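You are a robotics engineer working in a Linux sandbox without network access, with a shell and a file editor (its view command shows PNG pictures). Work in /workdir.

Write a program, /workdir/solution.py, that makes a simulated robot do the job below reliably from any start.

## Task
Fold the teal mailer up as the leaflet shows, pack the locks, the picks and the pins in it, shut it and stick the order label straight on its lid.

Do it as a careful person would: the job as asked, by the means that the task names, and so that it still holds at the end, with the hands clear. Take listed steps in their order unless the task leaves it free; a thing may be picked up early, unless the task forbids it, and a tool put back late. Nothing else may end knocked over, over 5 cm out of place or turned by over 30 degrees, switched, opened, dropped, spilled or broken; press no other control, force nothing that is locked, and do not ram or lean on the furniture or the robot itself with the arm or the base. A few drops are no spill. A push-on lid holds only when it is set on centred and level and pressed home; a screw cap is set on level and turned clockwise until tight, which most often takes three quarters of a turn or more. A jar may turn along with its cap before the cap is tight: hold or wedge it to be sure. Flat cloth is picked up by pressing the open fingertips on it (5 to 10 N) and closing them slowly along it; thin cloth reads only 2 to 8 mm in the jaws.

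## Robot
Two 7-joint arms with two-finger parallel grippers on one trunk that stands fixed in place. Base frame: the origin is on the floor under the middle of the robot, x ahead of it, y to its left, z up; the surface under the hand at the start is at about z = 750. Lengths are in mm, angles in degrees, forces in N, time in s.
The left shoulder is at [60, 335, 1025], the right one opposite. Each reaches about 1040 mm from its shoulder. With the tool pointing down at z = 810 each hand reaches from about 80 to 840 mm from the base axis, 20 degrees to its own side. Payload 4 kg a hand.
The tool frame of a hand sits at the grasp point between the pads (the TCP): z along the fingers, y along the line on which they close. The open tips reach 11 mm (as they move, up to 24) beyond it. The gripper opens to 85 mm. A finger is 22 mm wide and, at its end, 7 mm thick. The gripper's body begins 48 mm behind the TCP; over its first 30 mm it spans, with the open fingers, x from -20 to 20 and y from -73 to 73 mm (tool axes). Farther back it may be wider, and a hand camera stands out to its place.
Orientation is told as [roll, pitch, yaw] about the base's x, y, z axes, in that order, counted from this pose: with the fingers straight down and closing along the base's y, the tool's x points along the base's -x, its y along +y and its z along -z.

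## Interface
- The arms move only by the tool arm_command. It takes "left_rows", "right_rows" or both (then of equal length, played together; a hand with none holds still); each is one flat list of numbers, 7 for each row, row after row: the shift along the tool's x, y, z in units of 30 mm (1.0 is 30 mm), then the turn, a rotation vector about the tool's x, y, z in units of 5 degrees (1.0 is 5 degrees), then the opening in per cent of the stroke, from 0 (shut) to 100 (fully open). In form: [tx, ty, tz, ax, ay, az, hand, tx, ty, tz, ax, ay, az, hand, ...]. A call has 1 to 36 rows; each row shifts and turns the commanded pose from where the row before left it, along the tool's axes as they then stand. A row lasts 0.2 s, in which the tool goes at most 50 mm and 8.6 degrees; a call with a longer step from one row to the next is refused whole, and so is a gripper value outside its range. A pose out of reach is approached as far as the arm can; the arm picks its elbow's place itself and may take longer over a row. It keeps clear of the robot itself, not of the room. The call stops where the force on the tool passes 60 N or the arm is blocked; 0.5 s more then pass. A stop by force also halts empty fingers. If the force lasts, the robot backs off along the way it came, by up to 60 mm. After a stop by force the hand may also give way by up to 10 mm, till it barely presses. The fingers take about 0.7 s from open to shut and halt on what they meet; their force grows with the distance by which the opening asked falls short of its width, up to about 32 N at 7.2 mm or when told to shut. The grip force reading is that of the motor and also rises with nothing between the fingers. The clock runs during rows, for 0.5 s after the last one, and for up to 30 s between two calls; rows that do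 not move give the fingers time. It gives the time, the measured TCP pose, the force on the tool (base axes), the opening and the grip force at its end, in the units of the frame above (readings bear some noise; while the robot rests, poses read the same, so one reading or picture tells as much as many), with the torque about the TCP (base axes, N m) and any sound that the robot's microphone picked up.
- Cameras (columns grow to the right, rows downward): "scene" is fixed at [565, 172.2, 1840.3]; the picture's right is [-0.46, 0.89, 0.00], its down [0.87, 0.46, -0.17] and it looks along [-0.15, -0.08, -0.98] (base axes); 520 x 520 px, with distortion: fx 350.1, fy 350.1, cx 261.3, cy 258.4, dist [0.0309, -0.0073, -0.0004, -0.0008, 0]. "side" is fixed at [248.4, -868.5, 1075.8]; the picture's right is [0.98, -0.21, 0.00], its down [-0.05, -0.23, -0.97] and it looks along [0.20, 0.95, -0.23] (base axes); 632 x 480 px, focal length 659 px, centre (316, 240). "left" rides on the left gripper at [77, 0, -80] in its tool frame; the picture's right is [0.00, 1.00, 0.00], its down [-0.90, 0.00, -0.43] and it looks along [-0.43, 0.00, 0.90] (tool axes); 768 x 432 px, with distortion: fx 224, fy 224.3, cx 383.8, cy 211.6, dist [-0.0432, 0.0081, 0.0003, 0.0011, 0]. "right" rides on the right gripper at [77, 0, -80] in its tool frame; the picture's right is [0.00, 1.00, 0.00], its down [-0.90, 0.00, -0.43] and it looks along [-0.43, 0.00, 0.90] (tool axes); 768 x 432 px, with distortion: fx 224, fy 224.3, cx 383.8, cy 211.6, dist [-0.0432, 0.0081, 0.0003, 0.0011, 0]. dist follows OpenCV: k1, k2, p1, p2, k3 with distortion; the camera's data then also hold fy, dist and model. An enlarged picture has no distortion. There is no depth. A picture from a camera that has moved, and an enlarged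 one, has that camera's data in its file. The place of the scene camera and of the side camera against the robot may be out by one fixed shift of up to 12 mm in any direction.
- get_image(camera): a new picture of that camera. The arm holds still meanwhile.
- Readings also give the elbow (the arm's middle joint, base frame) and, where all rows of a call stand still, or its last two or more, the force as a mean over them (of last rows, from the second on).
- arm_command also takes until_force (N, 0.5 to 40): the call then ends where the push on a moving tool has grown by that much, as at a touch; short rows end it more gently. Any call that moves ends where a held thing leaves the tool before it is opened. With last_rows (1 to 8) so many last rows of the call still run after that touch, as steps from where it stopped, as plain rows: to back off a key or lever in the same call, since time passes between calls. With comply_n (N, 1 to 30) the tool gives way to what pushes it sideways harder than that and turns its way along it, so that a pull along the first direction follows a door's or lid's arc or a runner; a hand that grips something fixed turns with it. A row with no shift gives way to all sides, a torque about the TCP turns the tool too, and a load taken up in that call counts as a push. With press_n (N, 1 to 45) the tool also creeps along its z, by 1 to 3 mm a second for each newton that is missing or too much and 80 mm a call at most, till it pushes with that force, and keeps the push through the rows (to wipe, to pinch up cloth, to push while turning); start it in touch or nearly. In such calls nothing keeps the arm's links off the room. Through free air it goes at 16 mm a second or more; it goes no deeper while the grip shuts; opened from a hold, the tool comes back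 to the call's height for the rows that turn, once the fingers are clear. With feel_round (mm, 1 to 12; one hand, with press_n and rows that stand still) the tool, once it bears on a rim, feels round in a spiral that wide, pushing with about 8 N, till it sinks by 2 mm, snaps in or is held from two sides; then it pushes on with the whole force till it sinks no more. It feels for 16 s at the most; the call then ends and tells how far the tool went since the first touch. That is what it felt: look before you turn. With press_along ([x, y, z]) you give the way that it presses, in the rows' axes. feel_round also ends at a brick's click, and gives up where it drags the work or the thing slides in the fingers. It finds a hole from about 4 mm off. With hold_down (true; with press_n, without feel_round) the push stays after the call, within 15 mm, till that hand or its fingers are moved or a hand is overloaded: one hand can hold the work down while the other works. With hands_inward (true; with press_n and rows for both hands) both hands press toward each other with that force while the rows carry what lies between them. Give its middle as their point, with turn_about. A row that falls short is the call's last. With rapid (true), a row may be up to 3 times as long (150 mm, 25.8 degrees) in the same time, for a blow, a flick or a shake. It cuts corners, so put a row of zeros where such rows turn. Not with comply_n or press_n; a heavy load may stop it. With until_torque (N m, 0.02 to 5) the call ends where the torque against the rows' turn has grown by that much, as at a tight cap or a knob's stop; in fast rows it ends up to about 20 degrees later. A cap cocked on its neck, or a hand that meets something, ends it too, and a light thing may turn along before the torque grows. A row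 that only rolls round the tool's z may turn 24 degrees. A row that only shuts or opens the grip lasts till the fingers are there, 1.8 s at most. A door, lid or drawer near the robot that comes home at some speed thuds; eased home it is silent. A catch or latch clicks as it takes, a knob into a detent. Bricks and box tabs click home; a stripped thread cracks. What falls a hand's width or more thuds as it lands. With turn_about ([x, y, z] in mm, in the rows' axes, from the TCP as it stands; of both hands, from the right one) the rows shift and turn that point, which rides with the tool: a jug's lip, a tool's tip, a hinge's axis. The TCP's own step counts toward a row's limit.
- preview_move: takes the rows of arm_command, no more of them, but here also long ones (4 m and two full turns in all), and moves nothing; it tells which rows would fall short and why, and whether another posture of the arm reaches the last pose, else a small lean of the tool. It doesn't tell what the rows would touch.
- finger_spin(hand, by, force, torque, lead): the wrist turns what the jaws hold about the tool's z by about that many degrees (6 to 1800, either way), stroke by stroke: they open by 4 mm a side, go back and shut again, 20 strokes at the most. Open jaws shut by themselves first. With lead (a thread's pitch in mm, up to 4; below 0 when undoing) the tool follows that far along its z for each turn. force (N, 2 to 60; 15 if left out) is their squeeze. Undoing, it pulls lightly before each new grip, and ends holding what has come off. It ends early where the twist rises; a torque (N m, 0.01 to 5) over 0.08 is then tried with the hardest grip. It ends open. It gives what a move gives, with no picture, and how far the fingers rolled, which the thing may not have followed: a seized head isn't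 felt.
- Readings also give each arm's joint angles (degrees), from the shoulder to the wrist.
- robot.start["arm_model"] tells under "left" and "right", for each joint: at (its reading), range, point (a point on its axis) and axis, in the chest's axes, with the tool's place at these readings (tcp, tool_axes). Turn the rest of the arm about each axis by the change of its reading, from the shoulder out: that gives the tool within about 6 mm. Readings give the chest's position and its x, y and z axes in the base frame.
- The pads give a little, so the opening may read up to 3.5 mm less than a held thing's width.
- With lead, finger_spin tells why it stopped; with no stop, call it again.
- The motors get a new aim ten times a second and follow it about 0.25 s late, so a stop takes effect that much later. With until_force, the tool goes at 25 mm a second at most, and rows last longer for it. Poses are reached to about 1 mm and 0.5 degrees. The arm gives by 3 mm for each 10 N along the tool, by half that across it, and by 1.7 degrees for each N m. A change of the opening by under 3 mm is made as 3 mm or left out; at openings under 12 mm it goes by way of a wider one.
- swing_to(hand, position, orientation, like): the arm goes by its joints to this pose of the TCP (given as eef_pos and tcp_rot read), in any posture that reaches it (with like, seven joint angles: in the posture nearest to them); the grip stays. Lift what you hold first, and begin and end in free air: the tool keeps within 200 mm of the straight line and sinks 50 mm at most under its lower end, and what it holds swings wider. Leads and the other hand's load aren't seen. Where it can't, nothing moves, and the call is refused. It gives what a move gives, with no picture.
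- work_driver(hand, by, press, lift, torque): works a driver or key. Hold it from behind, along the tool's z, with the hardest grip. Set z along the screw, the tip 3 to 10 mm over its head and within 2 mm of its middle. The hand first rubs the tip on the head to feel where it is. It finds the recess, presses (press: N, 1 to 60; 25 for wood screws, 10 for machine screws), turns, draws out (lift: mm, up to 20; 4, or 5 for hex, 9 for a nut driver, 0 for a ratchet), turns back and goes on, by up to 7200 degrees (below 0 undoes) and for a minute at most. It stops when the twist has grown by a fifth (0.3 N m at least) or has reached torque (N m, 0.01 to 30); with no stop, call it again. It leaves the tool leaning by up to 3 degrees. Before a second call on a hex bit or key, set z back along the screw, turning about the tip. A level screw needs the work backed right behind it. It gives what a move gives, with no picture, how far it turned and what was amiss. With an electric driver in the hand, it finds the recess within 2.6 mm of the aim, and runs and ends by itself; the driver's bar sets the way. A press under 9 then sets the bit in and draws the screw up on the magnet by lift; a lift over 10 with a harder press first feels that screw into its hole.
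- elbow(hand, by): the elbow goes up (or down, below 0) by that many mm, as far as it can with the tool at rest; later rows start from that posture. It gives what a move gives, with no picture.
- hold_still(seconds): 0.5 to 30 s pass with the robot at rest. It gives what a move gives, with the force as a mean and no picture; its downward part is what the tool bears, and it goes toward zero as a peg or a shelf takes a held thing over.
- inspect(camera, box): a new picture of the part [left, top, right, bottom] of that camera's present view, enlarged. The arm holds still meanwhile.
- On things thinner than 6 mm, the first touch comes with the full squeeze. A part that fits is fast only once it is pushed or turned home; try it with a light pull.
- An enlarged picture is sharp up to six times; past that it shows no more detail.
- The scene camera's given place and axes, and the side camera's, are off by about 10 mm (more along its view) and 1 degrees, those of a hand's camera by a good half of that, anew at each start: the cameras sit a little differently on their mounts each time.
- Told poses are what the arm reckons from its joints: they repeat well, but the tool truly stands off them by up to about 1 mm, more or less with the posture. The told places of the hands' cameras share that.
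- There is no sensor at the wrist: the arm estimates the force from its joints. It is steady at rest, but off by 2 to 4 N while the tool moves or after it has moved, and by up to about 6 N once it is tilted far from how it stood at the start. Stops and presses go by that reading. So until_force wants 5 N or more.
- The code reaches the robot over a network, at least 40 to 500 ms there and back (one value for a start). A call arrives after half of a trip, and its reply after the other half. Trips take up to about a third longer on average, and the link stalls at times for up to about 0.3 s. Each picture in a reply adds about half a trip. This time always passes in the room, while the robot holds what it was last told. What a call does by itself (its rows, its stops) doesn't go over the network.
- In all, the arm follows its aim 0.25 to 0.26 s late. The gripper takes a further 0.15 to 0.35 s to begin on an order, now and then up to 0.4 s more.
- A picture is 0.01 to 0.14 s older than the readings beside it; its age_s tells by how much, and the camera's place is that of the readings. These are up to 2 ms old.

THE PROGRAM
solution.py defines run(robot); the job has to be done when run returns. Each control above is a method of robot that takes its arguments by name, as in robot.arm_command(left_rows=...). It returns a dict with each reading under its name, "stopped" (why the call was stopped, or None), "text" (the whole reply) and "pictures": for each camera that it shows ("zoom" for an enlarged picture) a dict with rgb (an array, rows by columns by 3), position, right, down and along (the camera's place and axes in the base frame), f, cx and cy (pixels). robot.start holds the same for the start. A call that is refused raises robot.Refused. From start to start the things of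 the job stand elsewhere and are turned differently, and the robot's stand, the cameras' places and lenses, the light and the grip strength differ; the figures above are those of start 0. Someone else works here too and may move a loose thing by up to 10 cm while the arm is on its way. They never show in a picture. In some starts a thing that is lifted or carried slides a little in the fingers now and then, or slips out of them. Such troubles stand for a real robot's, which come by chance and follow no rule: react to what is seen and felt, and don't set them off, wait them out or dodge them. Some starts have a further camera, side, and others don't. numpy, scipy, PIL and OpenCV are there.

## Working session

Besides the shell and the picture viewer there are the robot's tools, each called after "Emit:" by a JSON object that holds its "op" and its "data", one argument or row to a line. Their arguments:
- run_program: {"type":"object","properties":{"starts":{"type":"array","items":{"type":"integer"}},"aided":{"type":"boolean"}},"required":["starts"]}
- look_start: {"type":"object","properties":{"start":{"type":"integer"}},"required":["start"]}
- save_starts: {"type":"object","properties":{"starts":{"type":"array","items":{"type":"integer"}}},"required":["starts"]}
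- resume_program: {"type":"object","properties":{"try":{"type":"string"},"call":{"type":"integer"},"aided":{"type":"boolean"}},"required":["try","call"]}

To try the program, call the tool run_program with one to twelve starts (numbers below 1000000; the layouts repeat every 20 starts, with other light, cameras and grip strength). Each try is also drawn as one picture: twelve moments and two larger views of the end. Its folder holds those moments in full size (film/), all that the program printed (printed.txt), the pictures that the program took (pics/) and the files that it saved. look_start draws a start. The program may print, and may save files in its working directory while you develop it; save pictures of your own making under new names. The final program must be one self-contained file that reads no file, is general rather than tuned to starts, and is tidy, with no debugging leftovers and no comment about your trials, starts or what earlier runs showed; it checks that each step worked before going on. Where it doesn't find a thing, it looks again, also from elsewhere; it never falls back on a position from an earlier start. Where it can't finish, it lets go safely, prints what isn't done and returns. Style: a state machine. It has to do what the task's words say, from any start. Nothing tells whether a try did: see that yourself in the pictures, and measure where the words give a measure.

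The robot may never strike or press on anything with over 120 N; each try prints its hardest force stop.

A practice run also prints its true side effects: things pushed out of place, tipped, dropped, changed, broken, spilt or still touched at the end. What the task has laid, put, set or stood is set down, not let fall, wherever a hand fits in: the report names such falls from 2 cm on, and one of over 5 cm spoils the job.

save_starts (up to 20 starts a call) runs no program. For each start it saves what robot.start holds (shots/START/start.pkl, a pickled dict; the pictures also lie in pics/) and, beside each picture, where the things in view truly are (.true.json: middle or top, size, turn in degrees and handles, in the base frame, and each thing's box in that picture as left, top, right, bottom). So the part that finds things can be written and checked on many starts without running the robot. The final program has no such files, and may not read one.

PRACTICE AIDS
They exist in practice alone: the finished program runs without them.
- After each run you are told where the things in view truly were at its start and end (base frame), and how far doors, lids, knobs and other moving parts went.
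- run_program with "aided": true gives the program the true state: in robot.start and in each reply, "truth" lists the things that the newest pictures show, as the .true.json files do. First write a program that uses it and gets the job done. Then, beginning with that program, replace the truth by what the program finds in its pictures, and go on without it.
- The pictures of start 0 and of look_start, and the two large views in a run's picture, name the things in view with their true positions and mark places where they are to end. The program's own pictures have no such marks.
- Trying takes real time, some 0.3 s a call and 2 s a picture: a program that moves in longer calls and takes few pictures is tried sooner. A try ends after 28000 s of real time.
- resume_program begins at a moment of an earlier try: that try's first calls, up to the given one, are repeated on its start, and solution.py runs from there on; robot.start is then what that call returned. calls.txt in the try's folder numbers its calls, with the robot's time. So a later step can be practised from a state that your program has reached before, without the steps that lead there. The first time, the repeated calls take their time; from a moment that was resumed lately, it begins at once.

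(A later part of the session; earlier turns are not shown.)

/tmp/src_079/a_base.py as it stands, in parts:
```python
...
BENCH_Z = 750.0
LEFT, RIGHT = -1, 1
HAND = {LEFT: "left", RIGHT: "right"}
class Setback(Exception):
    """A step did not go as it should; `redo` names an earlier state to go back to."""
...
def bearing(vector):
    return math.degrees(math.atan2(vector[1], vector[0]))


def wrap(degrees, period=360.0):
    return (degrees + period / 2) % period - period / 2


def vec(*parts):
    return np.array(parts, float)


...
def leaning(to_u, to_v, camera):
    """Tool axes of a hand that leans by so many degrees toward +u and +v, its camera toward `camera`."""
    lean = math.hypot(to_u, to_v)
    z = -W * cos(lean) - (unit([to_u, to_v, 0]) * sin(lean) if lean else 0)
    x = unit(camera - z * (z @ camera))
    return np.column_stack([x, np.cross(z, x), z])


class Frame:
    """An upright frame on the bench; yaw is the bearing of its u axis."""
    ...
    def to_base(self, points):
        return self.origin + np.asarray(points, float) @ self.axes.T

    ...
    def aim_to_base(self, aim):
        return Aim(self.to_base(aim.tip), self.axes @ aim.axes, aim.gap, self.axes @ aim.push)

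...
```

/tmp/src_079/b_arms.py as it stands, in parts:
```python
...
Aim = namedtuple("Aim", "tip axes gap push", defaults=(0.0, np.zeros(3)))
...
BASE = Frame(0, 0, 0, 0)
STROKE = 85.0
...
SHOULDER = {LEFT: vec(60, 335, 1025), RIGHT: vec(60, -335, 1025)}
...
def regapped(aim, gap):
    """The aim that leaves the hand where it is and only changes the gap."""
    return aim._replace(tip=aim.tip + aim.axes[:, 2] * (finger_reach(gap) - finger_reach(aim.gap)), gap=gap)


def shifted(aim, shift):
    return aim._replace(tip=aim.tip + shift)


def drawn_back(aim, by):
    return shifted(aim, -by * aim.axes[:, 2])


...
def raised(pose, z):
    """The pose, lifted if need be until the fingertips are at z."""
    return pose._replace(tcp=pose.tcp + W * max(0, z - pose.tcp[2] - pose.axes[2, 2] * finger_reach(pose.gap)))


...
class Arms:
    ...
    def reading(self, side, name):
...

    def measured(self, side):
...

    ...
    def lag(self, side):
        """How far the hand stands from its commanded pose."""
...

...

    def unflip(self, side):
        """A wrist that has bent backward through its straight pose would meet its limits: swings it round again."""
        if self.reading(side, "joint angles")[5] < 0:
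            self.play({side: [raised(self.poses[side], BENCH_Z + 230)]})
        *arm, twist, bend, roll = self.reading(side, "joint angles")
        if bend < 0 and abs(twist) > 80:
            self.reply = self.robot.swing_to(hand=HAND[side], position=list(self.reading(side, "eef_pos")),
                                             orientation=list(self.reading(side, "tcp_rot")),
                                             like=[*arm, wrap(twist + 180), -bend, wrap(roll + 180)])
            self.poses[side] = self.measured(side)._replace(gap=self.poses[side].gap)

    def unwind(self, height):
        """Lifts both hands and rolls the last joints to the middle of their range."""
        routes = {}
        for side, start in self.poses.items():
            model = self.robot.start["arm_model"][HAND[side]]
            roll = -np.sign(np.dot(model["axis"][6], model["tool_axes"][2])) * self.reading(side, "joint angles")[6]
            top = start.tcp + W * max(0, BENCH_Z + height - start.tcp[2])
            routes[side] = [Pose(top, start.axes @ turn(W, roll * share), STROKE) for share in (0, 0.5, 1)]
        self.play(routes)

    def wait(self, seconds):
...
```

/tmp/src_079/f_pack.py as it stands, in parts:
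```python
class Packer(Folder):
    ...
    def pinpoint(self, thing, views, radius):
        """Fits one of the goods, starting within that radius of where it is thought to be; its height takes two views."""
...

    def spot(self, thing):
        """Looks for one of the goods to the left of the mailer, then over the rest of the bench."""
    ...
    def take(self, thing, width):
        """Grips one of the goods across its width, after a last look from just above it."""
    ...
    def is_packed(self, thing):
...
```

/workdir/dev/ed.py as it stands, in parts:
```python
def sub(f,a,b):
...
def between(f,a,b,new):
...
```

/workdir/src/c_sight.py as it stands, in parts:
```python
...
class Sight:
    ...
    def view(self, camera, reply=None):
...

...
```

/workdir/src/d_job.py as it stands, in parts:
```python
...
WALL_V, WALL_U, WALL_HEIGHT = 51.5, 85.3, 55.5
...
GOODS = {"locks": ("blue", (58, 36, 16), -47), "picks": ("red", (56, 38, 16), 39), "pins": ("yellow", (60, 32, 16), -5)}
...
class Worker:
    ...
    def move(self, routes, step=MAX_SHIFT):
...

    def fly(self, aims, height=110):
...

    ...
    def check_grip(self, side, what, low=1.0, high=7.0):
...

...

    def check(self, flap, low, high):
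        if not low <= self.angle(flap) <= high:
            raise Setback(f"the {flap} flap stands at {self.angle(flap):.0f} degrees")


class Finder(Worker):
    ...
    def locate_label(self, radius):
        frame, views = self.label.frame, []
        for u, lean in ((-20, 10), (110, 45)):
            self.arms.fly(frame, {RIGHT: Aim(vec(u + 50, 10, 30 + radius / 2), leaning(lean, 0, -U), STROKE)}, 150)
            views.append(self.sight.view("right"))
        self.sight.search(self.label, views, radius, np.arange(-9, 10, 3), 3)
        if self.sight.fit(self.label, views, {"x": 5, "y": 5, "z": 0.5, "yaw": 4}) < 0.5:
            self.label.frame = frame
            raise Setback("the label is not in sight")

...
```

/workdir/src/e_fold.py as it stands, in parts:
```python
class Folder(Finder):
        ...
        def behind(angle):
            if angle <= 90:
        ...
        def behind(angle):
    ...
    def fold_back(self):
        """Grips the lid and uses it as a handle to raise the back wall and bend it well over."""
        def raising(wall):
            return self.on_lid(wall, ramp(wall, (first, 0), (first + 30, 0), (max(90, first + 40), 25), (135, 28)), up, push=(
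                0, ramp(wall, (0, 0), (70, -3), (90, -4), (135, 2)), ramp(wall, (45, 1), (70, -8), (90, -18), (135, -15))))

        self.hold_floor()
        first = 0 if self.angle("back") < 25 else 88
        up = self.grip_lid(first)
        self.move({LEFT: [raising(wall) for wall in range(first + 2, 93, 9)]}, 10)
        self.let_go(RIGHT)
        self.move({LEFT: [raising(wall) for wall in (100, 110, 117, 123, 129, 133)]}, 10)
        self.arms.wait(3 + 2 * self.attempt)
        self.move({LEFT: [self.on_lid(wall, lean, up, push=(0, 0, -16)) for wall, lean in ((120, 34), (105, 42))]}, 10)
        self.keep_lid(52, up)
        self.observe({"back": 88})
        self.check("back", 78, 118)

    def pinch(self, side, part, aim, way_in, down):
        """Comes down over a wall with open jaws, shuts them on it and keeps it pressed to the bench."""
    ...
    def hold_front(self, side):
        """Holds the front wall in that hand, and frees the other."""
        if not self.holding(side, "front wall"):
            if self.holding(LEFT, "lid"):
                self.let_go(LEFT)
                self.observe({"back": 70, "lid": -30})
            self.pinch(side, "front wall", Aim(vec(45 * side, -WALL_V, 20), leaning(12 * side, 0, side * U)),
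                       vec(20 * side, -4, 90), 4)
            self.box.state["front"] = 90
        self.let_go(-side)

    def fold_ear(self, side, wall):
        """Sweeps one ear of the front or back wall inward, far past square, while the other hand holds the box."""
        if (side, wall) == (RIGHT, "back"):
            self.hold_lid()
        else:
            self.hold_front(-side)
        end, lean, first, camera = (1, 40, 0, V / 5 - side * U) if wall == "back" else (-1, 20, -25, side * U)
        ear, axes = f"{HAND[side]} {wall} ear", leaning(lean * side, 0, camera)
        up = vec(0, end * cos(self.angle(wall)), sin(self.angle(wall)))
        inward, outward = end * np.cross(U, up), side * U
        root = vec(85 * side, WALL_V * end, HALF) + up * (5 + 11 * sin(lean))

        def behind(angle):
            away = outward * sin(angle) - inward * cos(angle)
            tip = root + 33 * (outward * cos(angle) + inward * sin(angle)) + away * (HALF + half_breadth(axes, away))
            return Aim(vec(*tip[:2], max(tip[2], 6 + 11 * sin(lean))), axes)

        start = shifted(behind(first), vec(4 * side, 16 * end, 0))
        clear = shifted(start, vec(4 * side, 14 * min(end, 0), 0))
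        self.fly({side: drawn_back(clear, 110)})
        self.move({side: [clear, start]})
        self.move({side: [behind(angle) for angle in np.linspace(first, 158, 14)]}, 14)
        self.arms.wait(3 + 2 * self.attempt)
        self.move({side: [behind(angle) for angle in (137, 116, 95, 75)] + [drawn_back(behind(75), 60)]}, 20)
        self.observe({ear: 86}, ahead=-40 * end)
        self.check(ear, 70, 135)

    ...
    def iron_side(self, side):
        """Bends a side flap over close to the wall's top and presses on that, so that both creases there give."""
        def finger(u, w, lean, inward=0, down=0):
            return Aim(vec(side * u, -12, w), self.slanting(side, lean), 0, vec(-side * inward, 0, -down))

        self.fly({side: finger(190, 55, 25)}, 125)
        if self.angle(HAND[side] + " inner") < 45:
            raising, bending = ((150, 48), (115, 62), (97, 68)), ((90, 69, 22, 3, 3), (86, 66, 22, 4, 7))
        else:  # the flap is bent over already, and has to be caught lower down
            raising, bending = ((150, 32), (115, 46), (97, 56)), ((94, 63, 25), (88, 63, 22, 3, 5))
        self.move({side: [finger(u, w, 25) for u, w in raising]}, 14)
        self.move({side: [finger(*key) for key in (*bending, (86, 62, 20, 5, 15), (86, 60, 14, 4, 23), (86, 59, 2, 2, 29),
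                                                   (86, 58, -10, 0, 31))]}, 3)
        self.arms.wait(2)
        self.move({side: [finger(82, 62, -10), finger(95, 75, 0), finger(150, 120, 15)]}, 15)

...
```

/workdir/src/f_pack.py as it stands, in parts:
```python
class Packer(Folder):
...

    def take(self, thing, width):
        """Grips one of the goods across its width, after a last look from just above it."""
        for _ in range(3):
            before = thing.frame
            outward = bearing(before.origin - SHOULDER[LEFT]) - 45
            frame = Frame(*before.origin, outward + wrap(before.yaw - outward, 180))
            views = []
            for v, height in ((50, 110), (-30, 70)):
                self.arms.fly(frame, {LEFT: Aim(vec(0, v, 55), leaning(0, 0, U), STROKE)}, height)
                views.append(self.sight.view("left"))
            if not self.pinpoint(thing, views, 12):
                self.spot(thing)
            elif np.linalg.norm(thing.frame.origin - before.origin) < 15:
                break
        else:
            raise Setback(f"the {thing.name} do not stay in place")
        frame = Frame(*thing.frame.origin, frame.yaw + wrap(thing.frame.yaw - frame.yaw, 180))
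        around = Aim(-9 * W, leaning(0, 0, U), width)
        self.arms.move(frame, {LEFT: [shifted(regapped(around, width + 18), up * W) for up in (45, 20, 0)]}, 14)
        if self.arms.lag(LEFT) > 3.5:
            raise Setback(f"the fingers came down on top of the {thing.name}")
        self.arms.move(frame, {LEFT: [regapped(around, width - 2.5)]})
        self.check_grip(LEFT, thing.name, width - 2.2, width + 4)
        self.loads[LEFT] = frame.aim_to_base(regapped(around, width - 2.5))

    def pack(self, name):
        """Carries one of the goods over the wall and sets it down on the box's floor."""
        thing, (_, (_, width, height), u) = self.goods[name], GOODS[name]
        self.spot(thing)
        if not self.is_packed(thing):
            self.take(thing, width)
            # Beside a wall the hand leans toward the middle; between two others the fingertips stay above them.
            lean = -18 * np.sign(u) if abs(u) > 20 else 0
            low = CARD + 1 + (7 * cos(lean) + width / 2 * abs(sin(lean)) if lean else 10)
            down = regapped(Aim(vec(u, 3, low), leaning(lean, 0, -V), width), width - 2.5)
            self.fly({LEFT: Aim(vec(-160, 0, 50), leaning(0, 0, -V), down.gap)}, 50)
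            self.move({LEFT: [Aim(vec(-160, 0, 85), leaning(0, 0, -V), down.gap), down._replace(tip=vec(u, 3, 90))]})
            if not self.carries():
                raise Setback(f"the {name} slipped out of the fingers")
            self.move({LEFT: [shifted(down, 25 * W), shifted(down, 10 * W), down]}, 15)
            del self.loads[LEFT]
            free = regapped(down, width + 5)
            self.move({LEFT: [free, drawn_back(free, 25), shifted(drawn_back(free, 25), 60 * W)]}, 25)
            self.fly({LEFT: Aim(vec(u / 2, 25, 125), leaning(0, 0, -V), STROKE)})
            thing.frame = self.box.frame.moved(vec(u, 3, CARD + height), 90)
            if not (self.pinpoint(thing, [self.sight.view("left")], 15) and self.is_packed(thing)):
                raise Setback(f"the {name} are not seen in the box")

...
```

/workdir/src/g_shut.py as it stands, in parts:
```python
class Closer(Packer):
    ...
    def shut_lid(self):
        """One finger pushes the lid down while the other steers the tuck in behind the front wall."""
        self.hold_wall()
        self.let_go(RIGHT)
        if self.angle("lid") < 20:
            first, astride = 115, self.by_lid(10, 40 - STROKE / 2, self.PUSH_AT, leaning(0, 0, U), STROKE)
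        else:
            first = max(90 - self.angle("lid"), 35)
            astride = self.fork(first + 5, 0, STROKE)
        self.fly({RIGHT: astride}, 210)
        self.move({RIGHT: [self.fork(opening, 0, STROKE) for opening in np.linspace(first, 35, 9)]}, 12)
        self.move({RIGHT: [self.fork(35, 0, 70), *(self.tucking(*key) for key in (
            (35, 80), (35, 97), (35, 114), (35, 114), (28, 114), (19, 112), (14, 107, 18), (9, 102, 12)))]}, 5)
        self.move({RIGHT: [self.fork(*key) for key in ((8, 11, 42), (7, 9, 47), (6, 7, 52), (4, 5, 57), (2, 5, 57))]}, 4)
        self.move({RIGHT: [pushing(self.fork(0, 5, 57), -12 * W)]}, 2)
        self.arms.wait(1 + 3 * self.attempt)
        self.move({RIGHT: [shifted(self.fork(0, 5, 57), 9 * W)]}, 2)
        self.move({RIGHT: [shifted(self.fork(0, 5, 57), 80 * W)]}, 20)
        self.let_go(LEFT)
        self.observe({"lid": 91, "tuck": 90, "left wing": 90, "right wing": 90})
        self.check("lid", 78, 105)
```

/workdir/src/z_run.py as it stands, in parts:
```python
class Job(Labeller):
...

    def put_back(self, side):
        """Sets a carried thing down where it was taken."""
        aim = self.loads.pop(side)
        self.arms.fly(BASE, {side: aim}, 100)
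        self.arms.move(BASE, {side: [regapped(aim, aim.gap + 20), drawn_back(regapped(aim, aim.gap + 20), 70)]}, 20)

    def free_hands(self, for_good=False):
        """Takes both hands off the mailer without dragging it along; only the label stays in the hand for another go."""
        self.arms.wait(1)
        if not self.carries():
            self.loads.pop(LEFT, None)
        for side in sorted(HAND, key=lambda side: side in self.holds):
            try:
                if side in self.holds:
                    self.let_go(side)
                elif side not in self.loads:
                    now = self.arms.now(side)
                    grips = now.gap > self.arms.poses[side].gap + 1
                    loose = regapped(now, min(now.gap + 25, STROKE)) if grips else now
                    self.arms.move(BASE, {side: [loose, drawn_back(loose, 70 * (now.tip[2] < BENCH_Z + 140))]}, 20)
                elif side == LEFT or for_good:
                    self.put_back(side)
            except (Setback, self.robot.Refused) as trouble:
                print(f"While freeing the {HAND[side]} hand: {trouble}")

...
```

View /tmp/a.png

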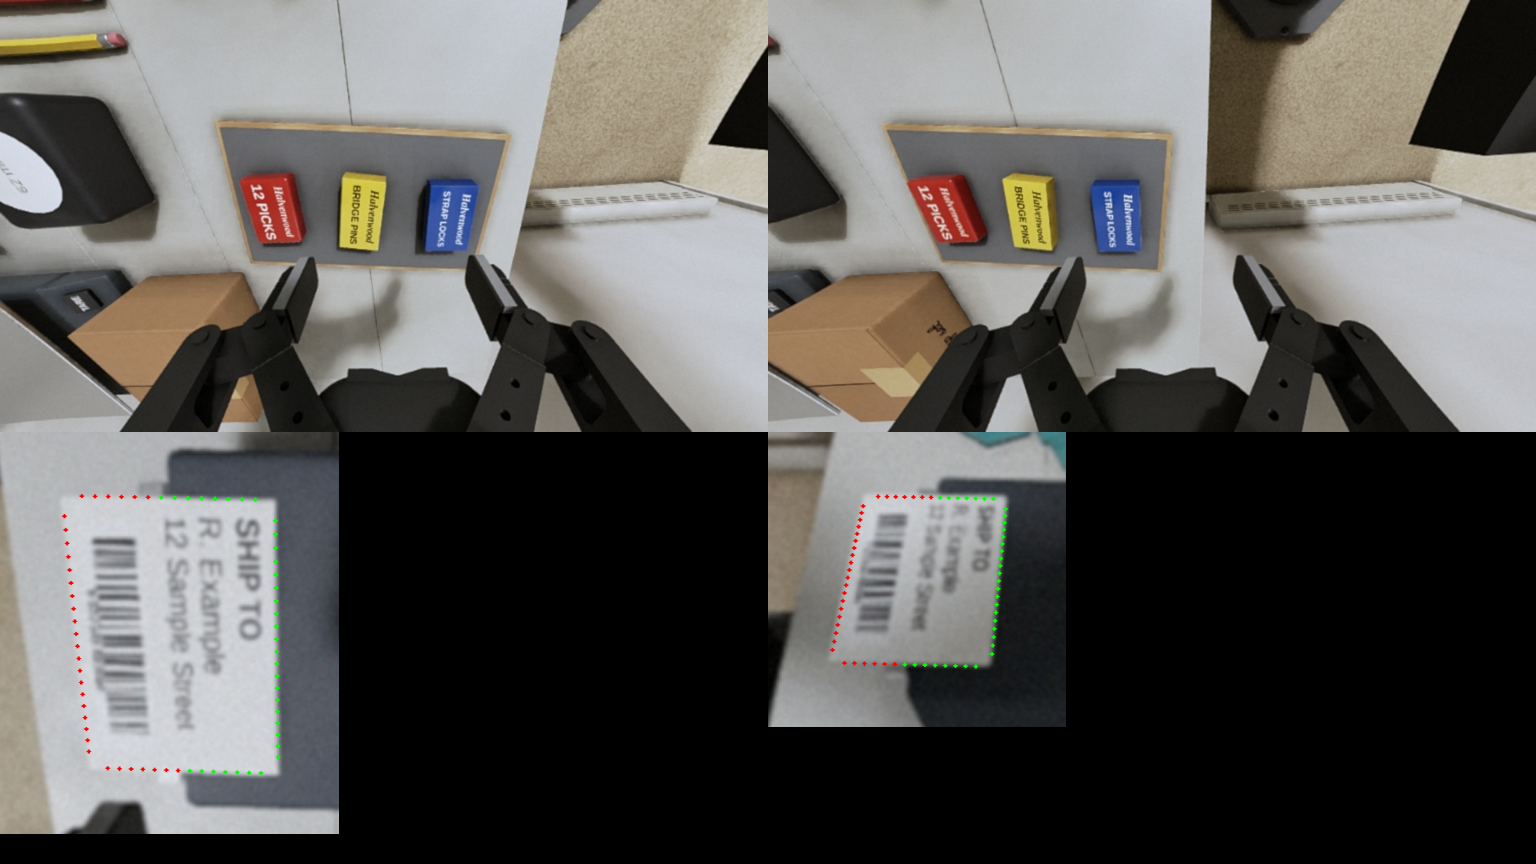

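```bash
cd /workdir; cat > /tmp/e.py <<'E'
exec(open('/workdir/dev/ed.py').read())
f='src/b_arms.py'
between(f,'    def unflip(self, side):','    def unwind','''    def unflip(self, side):
        """A shoulder or wrist that is bent backward and turned half round would meet its limits: swings it round."""
        for bend in (1, 5):
            if self.reading(side, "joint angles")[bend] < 0:
                self.play({side: [raised(self.poses[side], BENCH_Z + 230)]})
            joints = vec(*self.reading(side, "joint angles"))
            if joints[bend] < 0 and abs(joints[bend - 1]) > 80:
                joints[bend - 1:bend + 2] = wrap(joints[bend - 1] + 180), -joints[bend], wrap(joints[bend + 1] + 180)
                self.reply = self.robot.swing_to(hand=HAND[side], position=list(self.reading(side, "eef_pos")),
                                                 orientation=list(self.reading(side, "tcp_rot")), like=joints.tolist())
                self.poses[side] = self.measured(side)._replace(gap=self.poses[side].gap)

''')
f='src/d_job.py'
sub(f,'"yaw": 4}) < 0.5:','"yaw": 4}) < 0.42:  # half of it is white on white')
sub(f,'''    def check(self, flap, low, high):''','''    def check(self, flap, low, high=180):''')
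f='src/e_fold.py'
sub(f,'''            self.pinch(side, "front wall", Aim(vec(45 * side, -WALL_V, 20), leaning(12 * side, 0, side * U)),
                       vec(20 * side, -4, 90), 4)
            self.box.state["front"] = 90
''','''            self.pinch(side, "front wall", Aim(vec(45 * side, -WALL_V - 2, 20), leaning(6 * side, -6, side * U)),
                       vec(12 * side, -4, 90), 4)
            self.box.state["front"] = 85
''')
sub(f,'''"""Holds the front wall in that hand, and frees the other."""''','''"""Holds the front wall in that hand, and frees the other. The wall leans out, so that its ears clear the floor."""''')
sub(f,'''        self.arms.wait(3 + 2 * self.attempt)
        self.move({side: [behind(angle) for angle in (137''','''        if self.arms.lag(side) > 12:
            raise Setback(f"the {ear} is jammed")
        self.arms.wait(3 + 2 * self.attempt)
        self.move({side: [behind(angle) for angle in (137''')
sub(f,'self.check(ear, 70, 135)','self.check(ear, 55)')
sub(f,'(86, 58, -10, 0, 31))]}, 3)','(86, 58, -8, 0, 30))]}, 1.7)')
sub(f,'finger(82, 62, -10)','finger(82, 62, -8)')
f='src/g_shut.py'
sub(f,'self.check("lid", 78, 105)','self.check("lid", 76)')
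f='src/h_label.py'
sub(f,'self.check("lid", 78, 105)','self.check("lid", 76)')
f='src/f_pack.py'
between(f,'    def take(self, thing, width):','            # Beside a wall','''    def take(self, thing, span, across=0):
        """Grips one of the goods by its sides or, turned across, by its ends, after a last look from just above it."""
        for _ in range(3):
            before = thing.frame
            outward = bearing(before.origin - SHOULDER[LEFT]) - 45
            frame = Frame(*before.origin, outward + wrap(before.yaw + across - outward, 180))
            views = []
            for v, height in ((50, 110), (-30, 70)):
                self.arms.fly(frame, {LEFT: Aim(vec(0, v, 55), leaning(0, 0, U), STROKE)}, height)
                views.append(self.sight.view("left"))
            if not self.pinpoint(thing, views, 12):
                self.spot(thing)
            elif np.linalg.norm(thing.frame.origin - before.origin) < 15:
                break
        else:
            raise Setback(f"the {thing.name} do not stay in place")
        frame = Frame(*thing.frame.origin, frame.yaw + wrap(thing.frame.yaw + across - frame.yaw, 180))
        around, play = Aim(-9 * W, leaning(0, 0, U), span), 9 if self.attempt == 1 else 18
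        self.arms.move(frame, {LEFT: [shifted(regapped(around, span + play), up * W) for up in (45, 20, 0)]}, 14)
        if self.arms.lag(LEFT) > 3.5:
            raise Setback(f"the fingers find no room beside the {thing.name}")
        self.arms.move(frame, {LEFT: [regapped(around, span - 2.5)]})
        self.check_grip(LEFT, thing.name, span - 2.2, span + 4)
        self.loads[LEFT] = frame.aim_to_base(regapped(around, span - 2.5))

    def put_down(self, side, aim):
        """Sets a carried thing down at an aim in the base frame."""
        self.arms.fly(BASE, {side: shifted(aim, 15 * W)}, 100)
        self.arms.move(BASE, {side: [aim]}, 8)
        del self.loads[side]
        self.arms.move(BASE, {side: [regapped(aim, aim.gap + 20), drawn_back(regapped(aim, aim.gap + 20), 70)]}, 20)

    def set_apart(self, thing, length, height):
        """Takes one of the goods by its ends and sets it on the free bench beside the mailer."""
        self.take(thing, length, 90)
        aside = regapped(Aim(self.box.frame.to_base((-185, 0, height - 9)), leaning(0, 0, U), length), length - 2.5)
        self.put_down(LEFT, aside)
        self.spot(thing)

    def pack(self, name):
        """Carries one of the goods over the wall and sets it down on the box's floor."""
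        thing, (_, (length, width, height), u) = self.goods[name], GOODS[name]
        self.spot(thing)
        if not self.is_packed(thing):
            if self.attempt == 2:
                self.set_apart(thing, length, height)
            self.take(thing, width)
''')
f='src/z_run.py'
between(f,'    def put_back(self, side):','    def free_hands','')
sub(f,'self.put_back(side)','self.put_down(side, self.loads[side])')
E
python3 /tmp/e.py; python3 dev/mk2.py stop="square the blank up"; sed -n 55,85p src/f_pack.py
```

```text
        self.take(thing, length, 90)
        aside = regapped(Aim(self.box.frame.to_base((-185, 0, height - 9)), leaning(0, 0, U), length), length - 2.5)
        self.put_down(LEFT, aside)
        self.spot(thing)

    def pack(self, name):
        """Carries one of the goods over the wall and sets it down on the box's floor."""
        thing, (_, (length, width, height), u) = self.goods[name], GOODS[name]
        self.spot(thing)
        if not self.is_packed(thing):
            if self.attempt == 2:
                self.set_apart(thing, length, height)
            self.take(thing, width)
            # Beside a wall the hand leans toward the middle; between two others the fingertips stay above them.
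            lean = -18 * np.sign(u) if abs(u) > 20 else 0
            low = CARD + 1 + (7 * cos(lean) + width / 2 * abs(sin(lean)) if lean else 10)
            down = regapped(Aim(vec(u, 3, low), leaning(lean, 0, -V), width), width - 2.5)
            self.fly({LEFT: Aim(vec(-160, 0, 50), leaning(0, 0, -V), down.gap)}, 50)
            self.move({LEFT: [Aim(vec(-160, 0, 85), leaning(0, 0, -V), down.gap), down._replace(tip=vec(u, 3, 90))]})
            if not self.carries():
                raise Setback(f"the {name} slipped out of the fingers")
            self.move({LEFT: [shifted(down, 25 * W), shifted(down, 10 * W), down]}, 15)
            del self.loads[LEFT]
            free = regapped(down, width + 5)
            self.move({LEFT: [free, drawn_back(free, 25), shifted(drawn_back(free, 25), 60 * W)]}, 25)
            self.fly({LEFT: Aim(vec(u / 2, 25, 125), leaning(0, 0, -V), STROKE)})
            thing.frame = self.box.frame.moved(vec(u, 3, CARD + height), 90)
            if not (self.pinpoint(thing, [self.sight.view("left")], 15) and self.is_packed(thing)):
                raise Setback(f"the {name} are not seen in the box")

    def carries(self):
```

Emit:
{"op": "run_program", "data": {
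  "starts": [7,10,115,206],
  "aided": true
}}

```text
start 7: the program ran to its end; ended at 42 s after 19 calls; force stops 0; side effects: none; picture: runs/082_start7/film.png
truly, at the start (base frame, mm): teal mailer middle [357.0, -20.0, 751.0], turned -117.0 degrees; locks middle [324.0, 264.0, 767.0], turned 158.0 degrees; teal mailer inside top [360.0, -22.0, 753.0], turned -117.0 degrees; picks middle [385.0, 391.0, 767.0], turned 160.0 degrees; pins middle [354.0, 327.0, 767.0], turned 151.0 degrees; order label middle [353.0, -414.0, 825.0], turned -90.0 degrees; label cassette middle [570.0, 270.0, 774.0], turned -90.0 degrees; teal mailer right lid wing middle [452.0, -178.0, 751.0], turned to 0.0 degrees (shut 90.0, open 0.0); teal mailer lid middle [496.0, -91.0, 751.0], turned to -0.0 degrees (shut 90.0, open 0.0); teal mailer back wall middle [427.0, -56.0, 751.0], turned to -0.0 degrees (shut 90.0, open 0.0); teal mailer right back ear middle [377.0, -151.0, 751.0], turned to 0.0 degrees (shut 90.0, open 0.0); goods board middle [354.0, 327.0, 754.0], turned 155.0 degrees; teal mailer tuck flap middle [562.0, -125.0, 751.0], turned to -0.0 degrees (shut 90.0, open 0.0); teal mailer right outer wall middle [304.0, -123.0, 751.0], turned to -0.0 degrees (shut 90.0, open 0.0); parcel middle [542.0, 470.0, 785.0], turned -90.0 degrees; teal mailer left inner wall middle [437.0, 138.0, 751.0], turned to -0.0 degrees (shut 90.0, open 0.0)
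truly, at the end (base frame, mm): teal mailer middle [357.0, -20.0, 751.0], turned -117.0 degrees; locks middle [324.0, 264.0, 767.0], turned 158.0 degrees; teal mailer inside top [360.0, -22.0, 753.0], turned -117.0 degrees; picks middle [385.0, 391.0, 767.0], turned 160.0 degrees; pins middle [354.0, 327.0, 767.0], turned 151.0 degrees; order label middle [353.0, -414.0, 825.0], turned -90.0 degrees; teal mailer left front ear middle [336.0, 111.0, 751.0], turned to -0.0 degrees (shut 90.0, open 0.0); teal mailer left outer wall middle [409.0, 83.0, 751.0], turned to -0.0 degrees (shut 90.0, open 0.0); teal mailer left wall top middle [423.0, 111.0, 751.0], turned to -0.0 degrees (shut 90.0, open 0.0); teal mailer left inner wall middle [437.0, 138.0, 751.0], turned to -0.0 degrees (shut 90.0, open 0.0); teal mailer left back ear middle [474.0, 40.0, 751.0], turned to 0.0 degrees (shut 90.0, open 0.0); teal mailer front wall middle [286.0, 16.0, 751.0], turned to 0.0 degrees (shut 90.0, open 0.0); label feeder middle [403.0, -414.0, 787.0], turned -90.0 degrees; teal mailer back wall middle [427.0, -56.0, 751.0], turned to -0.0 degrees (shut 90.0, open 0.0); teal mailer left lid wing middle [540.0, -5.0, 751.0], turned to 0.0 degrees (shut 90.0, open 0.0); goods board middle [354.0, 327.0, 754.0], turned 155.0 degrees
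truly, parts that move: teal mailer right lid wing turns from 90 (shut) to 0 (open) degrees: 0 at the start, 0 to 0 on the way, 0 at the end; teal mailer lid turns from 90 (shut) to 0 (open) degrees: -0 at the start, -0 to -0 on the way, -0 at the end; teal mailer back wall turns from 90 (shut) to 0 (open) degrees: -0 at the start, -0 to -0 on the way, -0 at the end; teal mailer right back ear turns from 90 (shut) to 0 (open) degrees: 0 at the start, 0 to 0 on the way, 0 at the end; teal mailer tuck flap turns from 90 (shut) to 0 (open) degrees: -0 at the start, -0 to -0 on the way, -0 at the end; teal mailer right outer wall turns from 90 (shut) to 0 (open) degrees: -0 at the start, -0 to -0 on the way, -0 at the end; teal mailer left inner wall turns from 90 (shut) to 0 (open) degrees: -0 at the start, -0 to -0 on the way, -0 at the end; teal mailer left wall top turns from 90 (shut) to 0 (open) degrees: -0 at the start, -0 to -0 on the way, -0 at the end

start 10: the program ran to its end; ended at 42 s after 19 calls; force stops 0; side effects: none; picture: runs/082_start10/film.png
truly, at the start (base frame, mm): teal mailer middle [399.0, 42.0, 751.0], turned -103.0 degrees; locks middle [440.0, 478.0, 767.0], turned 11.0 degrees; teal mailer inside top [402.0, 41.0, 753.0], turned -103.0 degrees; picks middle [459.0, 339.0, 767.0], turned 13.0 degrees; pins middle [449.0, 408.0, 767.0], turned 4.0 degrees; order label middle [446.0, -309.0, 825.0], turned -89.0 degrees; teal mailer right outer wall middle [373.0, -72.0, 751.0], turned to -0.0 degrees (shut 90.0, open 0.0); goods board middle [449.0, 408.0, 754.0], turned 8.0 degrees; teal mailer right wall top middle [367.0, -102.0, 751.0], turned to -0.0 degrees (shut 90.0, open 0.0); teal mailer right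 front ear middle [299.0, -46.0, 751.0], turned to -0.0 degrees (shut 90.0, open 0.0); teal mailer right back ear middle [451.0, -80.0, 751.0], turned to 0.0 degrees (shut 90.0, open 0.0); teal mailer front wall middle [322.0, 59.0, 751.0], turned to -0.0 degrees (shut 90.0, open 0.0); teal mailer right inner wall middle [360.0, -131.0, 751.0], turned to 0.0 degrees (shut 90.0, open 0.0); teal mailer back wall middle [476.0, 24.0, 751.0], turned to -0.0 degrees (shut 90.0, open 0.0); teal mailer left inner wall middle [437.0, 214.0, 751.0], turned to -0.0 degrees (shut 90.0, open 0.0); teal mailer left wall top middle [431.0, 185.0, 751.0], turned to -0.0 degrees (shut 90.0, open 0.0)
truly, at the end (base frame, mm): teal mailer middle [399.0, 42.0, 751.0], turned -103.0 degrees; locks middle [440.0, 478.0, 767.0], turned 11.0 degrees; teal mailer inside top [402.0, 41.0, 753.0], turned -103.0 degrees; picks middle [459.0, 339.0, 767.0], turned 13.0 degrees; pins middle [449.0, 408.0, 767.0], turned 4.0 degrees; order label middle [446.0, -309.0, 825.0], turned -89.0 degrees; teal mailer left wall top middle [431.0, 185.0, 751.0], turned to -0.0 degrees (shut 90.0, open 0.0); teal mailer left inner wall middle [437.0, 214.0, 751.0], turned to -0.0 degrees (shut 90.0, open 0.0); teal mailer left outer wall middle [424.0, 155.0, 751.0], turned to -0.0 degrees (shut 90.0, open 0.0); teal mailer left front ear middle [346.0, 163.0, 751.0], turned to -0.0 degrees (shut 90.0, open 0.0); teal mailer left back ear middle [498.0, 129.0, 751.0], turned to 0.0 degrees (shut 90.0, open 0.0); teal mailer front wall middle [322.0, 59.0, 751.0], turned to -0.0 degrees (shut 90.0, open 0.0); teal mailer back wall middle [476.0, 24.0, 751.0], turned to -0.0 degrees (shut 90.0, open 0.0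); teal mailer left lid wing middle [573.0, 102.0, 751.0], turned to 0.0 degrees (shut 90.0, open 0.0); label feeder middle [496.0, -308.0, 787.0], turned -89.0 degrees; goods board middle [449.0, 408.0, 754.0], turned 8.0 degrees
truly, parts that move: teal mailer right outer wall turns from 90 (shut) to 0 (open) degrees: -0 at the start, -0 to -0 on the way, -0 at the end; teal mailer right wall top turns from 90 (shut) to 0 (open) degrees: -0 at the start, -0 to -0 on the way, -0 at the end; teal mailer right front ear turns from 90 (shut) to 0 (open) degrees: -0 at the start, -0 to -0 on the way, -0 at the end; teal mailer right back ear turns from 90 (shut) to 0 (open) degrees: 0 at the start, 0 to 0 on the way, 0 at the end; teal mailer front wall turns from 90 (shut) to 0 (open) degrees: -0 at the start, -0 to -0 on the way, -0 at the end; teal mailer right inner wall turns from 90 (shut) to 0 (open) degrees: 0 at the start, 0 to 0 on the way, 0 at the end; teal mailer back wall turns from 90 (shut) to 0 (open) degrees: -0 at the start, -0 to -0 on the way, -0 at the end; teal mailer left inner wall turns from 90 (shut) to 0 (open) degrees: -0 at the start, -0 to -0 on the way, -0 at the end

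start 115: the program ran to its end; ended at 41 s after 19 calls; force stops 0; side effects: none; picture: runs/082_start115/film.png
truly, at the start (base frame, mm): teal mailer middle [507.0, 7.0, 751.0], turned -74.0 degrees; locks middle [505.0, 486.0, 767.0], turned 42.0 degrees; teal mailer inside top [511.0, 9.0, 753.0], turned -74.0 degrees; picks middle [593.0, 378.0, 767.0], turned 44.0 degrees; pins middle [549.0, 432.0, 767.0], turned 35.0 degrees; order label middle [544.0, -310.0, 825.0], turned -91.0 degrees; teal mailer right front ear middle [463.0, -117.0, 751.0], turned to -0.0 degrees (shut 90.0, open 0.0); teal mailer front wall middle [431.0, -15.0, 751.0], turned to 0.0 degrees (shut 90.0, open 0.0); teal mailer left inner wall middle [457.0, 177.0, 751.0], turned to -0.0 degrees (shut 90.0, open 0.0); teal mailer right outer wall middle [540.0, -104.0, 751.0], turned to -0.0 degrees (shut 90.0, open 0.0); teal mailer right wall top middle [549.0, -133.0, 751.0], turned to -0.0 degrees (shut 90.0, open 0.0); teal mailer left wall top middle [465.0, 148.0, 751.0], turned to -0.0 degrees (shut 90.0, open 0.0); teal mailer right inner wall middle [557.0, -162.0, 751.0], turned to -0.0 degrees (shut 90.0, open 0.0); goods board middle [549.0, 432.0, 754.0], turned 39.0 degrees; teal mailer left outer wall middle [474.0, 119.0, 751.0], turned to -0.0 degrees (shut 90.0, open 0.0); teal mailer right back ear middle [612.0, -74.0, 751.0], turned to 0.0 degrees (shut 90.0, open 0.0)
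truly, at the end (base frame, mm): teal mailer middle [507.0, 7.0, 751.0], turned -74.0 degrees; locks middle [505.0, 486.0, 767.0], turned 42.0 degrees; teal mailer inside top [511.0, 9.0, 753.0], turned -74.0 degrees; picks middle [593.0, 378.0, 767.0], turned 44.0 degrees; pins middle [549.0, 432.0, 767.0], turned 35.0 degrees; order label middle [544.0, -310.0, 825.0], turned -91.0 degrees; teal mailer left back ear middle [551.0, 132.0, 751.0], turned to 0.0 degrees (shut 90.0, open 0.0); teal mailer left wall top middle [465.0, 148.0, 751.0], turned to -0.0 degrees (shut 90.0, open 0.0); teal mailer left outer wall middle [474.0, 119.0, 751.0], turned to -0.0 degrees (shut 90.0, open 0.0); teal mailer left inner wall middle [457.0, 177.0, 751.0], turned to -0.0 degrees (shut 90.0, open 0.0); teal mailer left lid wing middle [630.0, 145.0, 751.0], turned to 0.0 degrees (shut 90.0, open 0.0); teal mailer back wall middle [583.0, 30.0, 751.0], turned to -0.0 degrees (shut 90.0, open 0.0); teal mailer left front ear middle [402.0, 88.0, 751.0], turned to -0.0 degrees (shut 90.0, open 0.0); teal mailer lid middle [657.0, 52.0, 751.0], turned to -0.0 degrees (shut 90.0, open 0.0); label feeder middle [594.0, -310.0, 787.0], turned -91.0 degrees; teal mailer front wall middle [431.0, -15.0, 751.0], turned to 0.0 degrees (shut 90.0, open 0.0)
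truly, parts that move: teal mailer right front ear turns from 90 (shut) to 0 (open) degrees: -0 at the start, -0 to -0 on the way, -0 at the end; teal mailer front wall turns from 90 (shut) to 0 (open) degrees: 0 at the start, 0 to 0 on the way, 0 at the end; teal mailer left inner wall turns from 90 (shut) to 0 (open) degrees: -0 at the start, -0 to -0 on the way, -0 at the end; teal mailer right outer wall turns from 90 (shut) to 0 (open) degrees: -0 at the start, -0 to -0 on the way, -0 at the end; teal mailer right wall top turns from 90 (shut) to 0 (open) degrees: -0 at the start, -0 to -0 on the way, -0 at the end; teal mailer left wall top turns from 90 (shut) to 0 (open) degrees: -0 at the start, -0 to -0 on the way, -0 at the end; teal mailer right inner wall turns from 90 (shut) to 0 (open) degrees: -0 at the start, -0 to -0 on the way, -0 at the end; teal mailer left outer wall turns from 90 (shut) to 0 (open) degrees: -0 at the start, -0 to -0 on the way, -0 at the end

start 206: the program ran to its end; ended at 44 s after 19 calls; force stops 0; side effects: none; picture: runs/082_start206/film.png
truly, at the start (base frame, mm): teal mailer middle [439.0, -98.0, 751.0], turned -61.0 degrees; locks middle [449.0, 362.0, 767.0], turned 18.0 degrees; teal mailer inside top [442.0, -96.0, 753.0], turned -61.0 degrees; picks middle [484.0, 226.0, 767.0], turned 20.0 degrees; pins middle [467.0, 294.0, 767.0], turned 11.0 degrees; order label middle [414.0, -401.0, 825.0], turned -90.0 degrees; teal mailer right outer wall middle [495.0, -199.0, 751.0], turned to -0.0 degrees (shut 90.0, open 0.0); teal mailer right wall top middle [510.0, -226.0, 751.0], turned to -0.0 degrees (shut 90.0, open 0.0); teal mailer right inner wall middle [525.0, -253.0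, 751.0], turned to -0.0 degrees (shut 90.0, open 0.0); teal mailer right front ear middle [423.0, -230.0, 751.0], turned to -0.0 degrees (shut 90.0, open 0.0); teal mailer right back ear middle [559.0, -154.0, 751.0], turned to 0.0 degrees (shut 90.0, open 0.0); label feeder middle [464.0, -401.0, 787.0], turned -90.0 degrees; goods board middle [467.0, 294.0, 754.0], turned 15.0 degrees; teal mailer front wall middle [370.0, -137.0, 751.0], turned to 0.0 degrees (shut 90.0, open 0.0); teal mailer back wall middle [508.0, -60.0, 751.0], turned to -0.0 degrees (shut 90.0, open 0.0); teal mailer right lid wing middle [623.0, -106.0, 751.0], turned to 0.0 degrees (shut 90.0, open 0.0)
truly, at the end (base frame, mm): teal mailer middle [439.0, -98.0, 751.0], turned -61.0 degrees; locks middle [449.0, 362.0, 767.0], turned 18.0 degrees; teal mailer inside top [442.0, -96.0, 753.0], turned -61.0 degrees; picks middle [484.0, 226.0, 767.0], turned 20.0 degrees; pins middle [467.0, 294.0, 767.0], turned 11.0 degrees; order label middle [414.0, -401.0, 825.0], turned -90.0 degrees; teal mailer left back ear middle [454.0, 33.0, 751.0], turned to 0.0 degrees (shut 90.0, open 0.0); teal mailer left lid wing middle [528.0, 63.0, 751.0], turned to 0.0 degrees (shut 90.0, open 0.0); teal mailer left wall top middle [367.0, 30.0, 751.0], turned to -0.0 degrees (shut 90.0, open 0.0); teal mailer left inner wall middle [352.0, 56.0, 751.0], turned to -0.0 degrees (shut 90.0, open 0.0); teal mailer left outer wall middle [382.0, 3.0, 751.0], turned to -0.0 degrees (shut 90.0, open 0.0); teal mailer back wall middle [508.0, -60.0, 751.0], turned to -0.0 degrees (shut 90.0, open 0.0); teal mailer lid middle [575.0, -22.0, 751.0], turned to -0.0 degrees (shut 90.0, open 0.0); label feeder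 middle [464.0, -401.0, 787.0], turned -90.0 degrees; teal mailer left front ear middle [319.0, -42.0, 751.0], turned to -0.0 degrees (shut 90.0, open 0.0); teal mailer tuck flap middle [640.0, 14.0, 751.0], turned to -0.0 degrees (shut 90.0, open 0.0)
truly, parts that move: teal mailer right outer wall turns from 90 (shut) to 0 (open) degrees: -0 at the start, -0 to -0 on the way, -0 at the end; teal mailer right wall top turns from 90 (shut) to 0 (open) degrees: -0 at the start, -0 to -0 on the way, -0 at the end; teal mailer right inner wall turns from 90 (shut) to 0 (open) degrees: -0 at the start, -0 to -0 on the way, -0 at the end; teal mailer right front ear turns from 90 (shut) to 0 (open) degrees: -0 at the start, -0 to -0 on the way, -0 at the end; teal mailer right back ear turns from 90 (shut) to 0 (open) degrees: 0 at the start, 0 to 0 on the way, 0 at the end; teal mailer front wall turns from 90 (shut) to 0 (open) degrees: 0 at the start, 0 to 0 on the way, 0 at the end; teal mailer back wall turns from 90 (shut) to 0 (open) degrees: -0 at the start, -0 to -0 on the way, -0 at the end; teal mailer right lid wing turns from 90 (shut) to 0 (open) degrees: 0 at the start, 0 to 0 on the way, 0 at the end
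```

```bash
cd /workdir; ls runs | tail -20; for d in runs/082_*; do echo $d; head -5 $d/joints.txt; echo ...; tail -3 $d/joints.txt; done; wc -l src/*
```

```text
079_start106
079_start107
079_start108
079_start18
080_start102
080_start105
080_start107
080_start109
080_start110
080_start111
080_start112
080_start113
080_start114
080_start115
080_start116
080_start119
082_start10
082_start115
082_start206
082_start7
runs/082_start10
1 find_blank arm [119, -14, 109, 92, 13, 84, 34] [58, 18, 21, 77, -6, 86, 6]
2 find_blank arm [119, -14, 109, 92, 13, 84, 34] [58, 18, 21, 77, -6, 86, 6]
3 find_blank swi [-55, 18, -72, 89, 18, 85, 27] [58, 18, 21, 77, -6, 86, 6]
4 find_blank arm [-17, 24, -53, 95, 20, 71, -40] [52, 22, 32, 91, -12, 71, -19]
7 find_blank arm [4, 23, -26, 110, 13, 50, -127] [68, 32, 50, 104, -28, 58, -96]
...
13 find_blank elb [-22, 28, -20, 121, -39, 42, 127] [-9, 28, -21, 121, -46, 35, 121]
16 locate_label arm [-22, 28, -20, 121, -39, 42, 127] [-14, 18, 0, 113, -12, 52, 111]
18 locate_label arm [-22, 28, -20, 121, -39, 42, 127] [-51, 43, -7, 88, -26, 84, 145]
runs/082_start115
1 find_blank arm [136, -22, 112, 89, 20, 83, 29] [34, 21, 3, 76, -1, 83, 9]
2 find_blank arm [136, -22, 112, 89, 20, 83, 29] [34, 21, 3, 76, -1, 83, 9]
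3 find_blank swi [-40, 26, -68, 86, 23, 85, 24] [34, 21, 3, 76, -1, 83, 9]
4 find_blank elb [-21, 16, -35, 87, 9, 81, 39] [34, 21, 3, 76, -1, 83, 9]
5 find_blank arm [8, 35, -21, 69, 12, 79, -28] [28, 33, 15, 70, -8, 78, -14]
...
13 find_blank elb [-12, 39, -18, 98, -33, 48, 111] [-7, 38, -10, 98, -38, 51, 116]
16 locate_label arm [-12, 39, -18, 98, -33, 48, 111] [-7, 30, 4, 93, -14, 59, 108]
18 locate_label arm [-12, 39, -18, 98, -33, 48, 111] [-41, 52, -3, 68, -31, 91, 137]
runs/082_start206
1 find_blank arm [140, -23, 114, 88, 21, 83, 26] [0, 22, -22, 77, 8, 83, 16]
2 find_blank arm [140, -23, 114, 88, 21, 83, 26] [0, 22, -22, 77, 8, 83, 16]
3 find_blank swi [-34, 25, -63, 84, 22, 85, 24] [0, 22, -22, 76, 8, 83, 16]
4 find_blank elb [-18, 17, -34, 85, 10, 81, 36] [0, 22, -22, 76, 8, 83, 16]
5 find_blank arm [23, 28, -13, 80, 6, 73, -36] [4, 20, -14, 91, 5, 70, -19]
...
13 find_blank elb [-3, 32, -18, 113, -45, 37, 115] [-25, 32, -19, 113, -34, 47, 124]
16 locate_label arm [-3, 32, -18, 113, -45, 37, 115] [-27, 25, -4, 102, -9, 57, 118]
18 locate_label arm [-3, 32, -18, 113, -45, 37, 115] [-54, 54, -9, 65, -22, 96, 141]
runs/082_start7
1 find_blank arm [141, -21, 117, 84, 18, 87, 26] [24, 17, -6, 78, 2, 85, 8]
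2 find_blank arm [141, -21, 117, 84, 18, 87, 26] [24, 17, -6, 78, 2, 85, 8]
3 find_blank swi [-34, 24, -63, 81, 21, 88, 22] [24, 17, -6, 78, 2, 85, 8]
4 find_blank elb [-18, 16, -34, 82, 9, 85, 33] [24, 17, -6, 78, 2, 85, 8]
5 find_blank arm [11, 18, -29, 96, 9, 68, -42] [23, 11, 1, 103, 0, 66, -22]
...
13 find_blank elb [-12, 26, -24, 129, -52, 32, 126] [-24, 25, -20, 128, -43, 40, 132]
16 locate_label arm [-12, 26, -24, 129, -52, 32, 126] [-31, 17, -4, 116, -10, 53, 123]
18 locate_label arm [-12, 26, -24, 129, -52, 32, 127] [-60, 47, -7, 80, -20, 92, 150]
  106 src/a_base.py
  233 src/b_arms.py
  330 src/c_sight.py
  175 src/d_job.py
  293 src/e_fold.py
   92 src/f_pack.py
  115 src/g_shut.py
   72 src/h_label.py
   79 src/z_run.py
 1495 total
```

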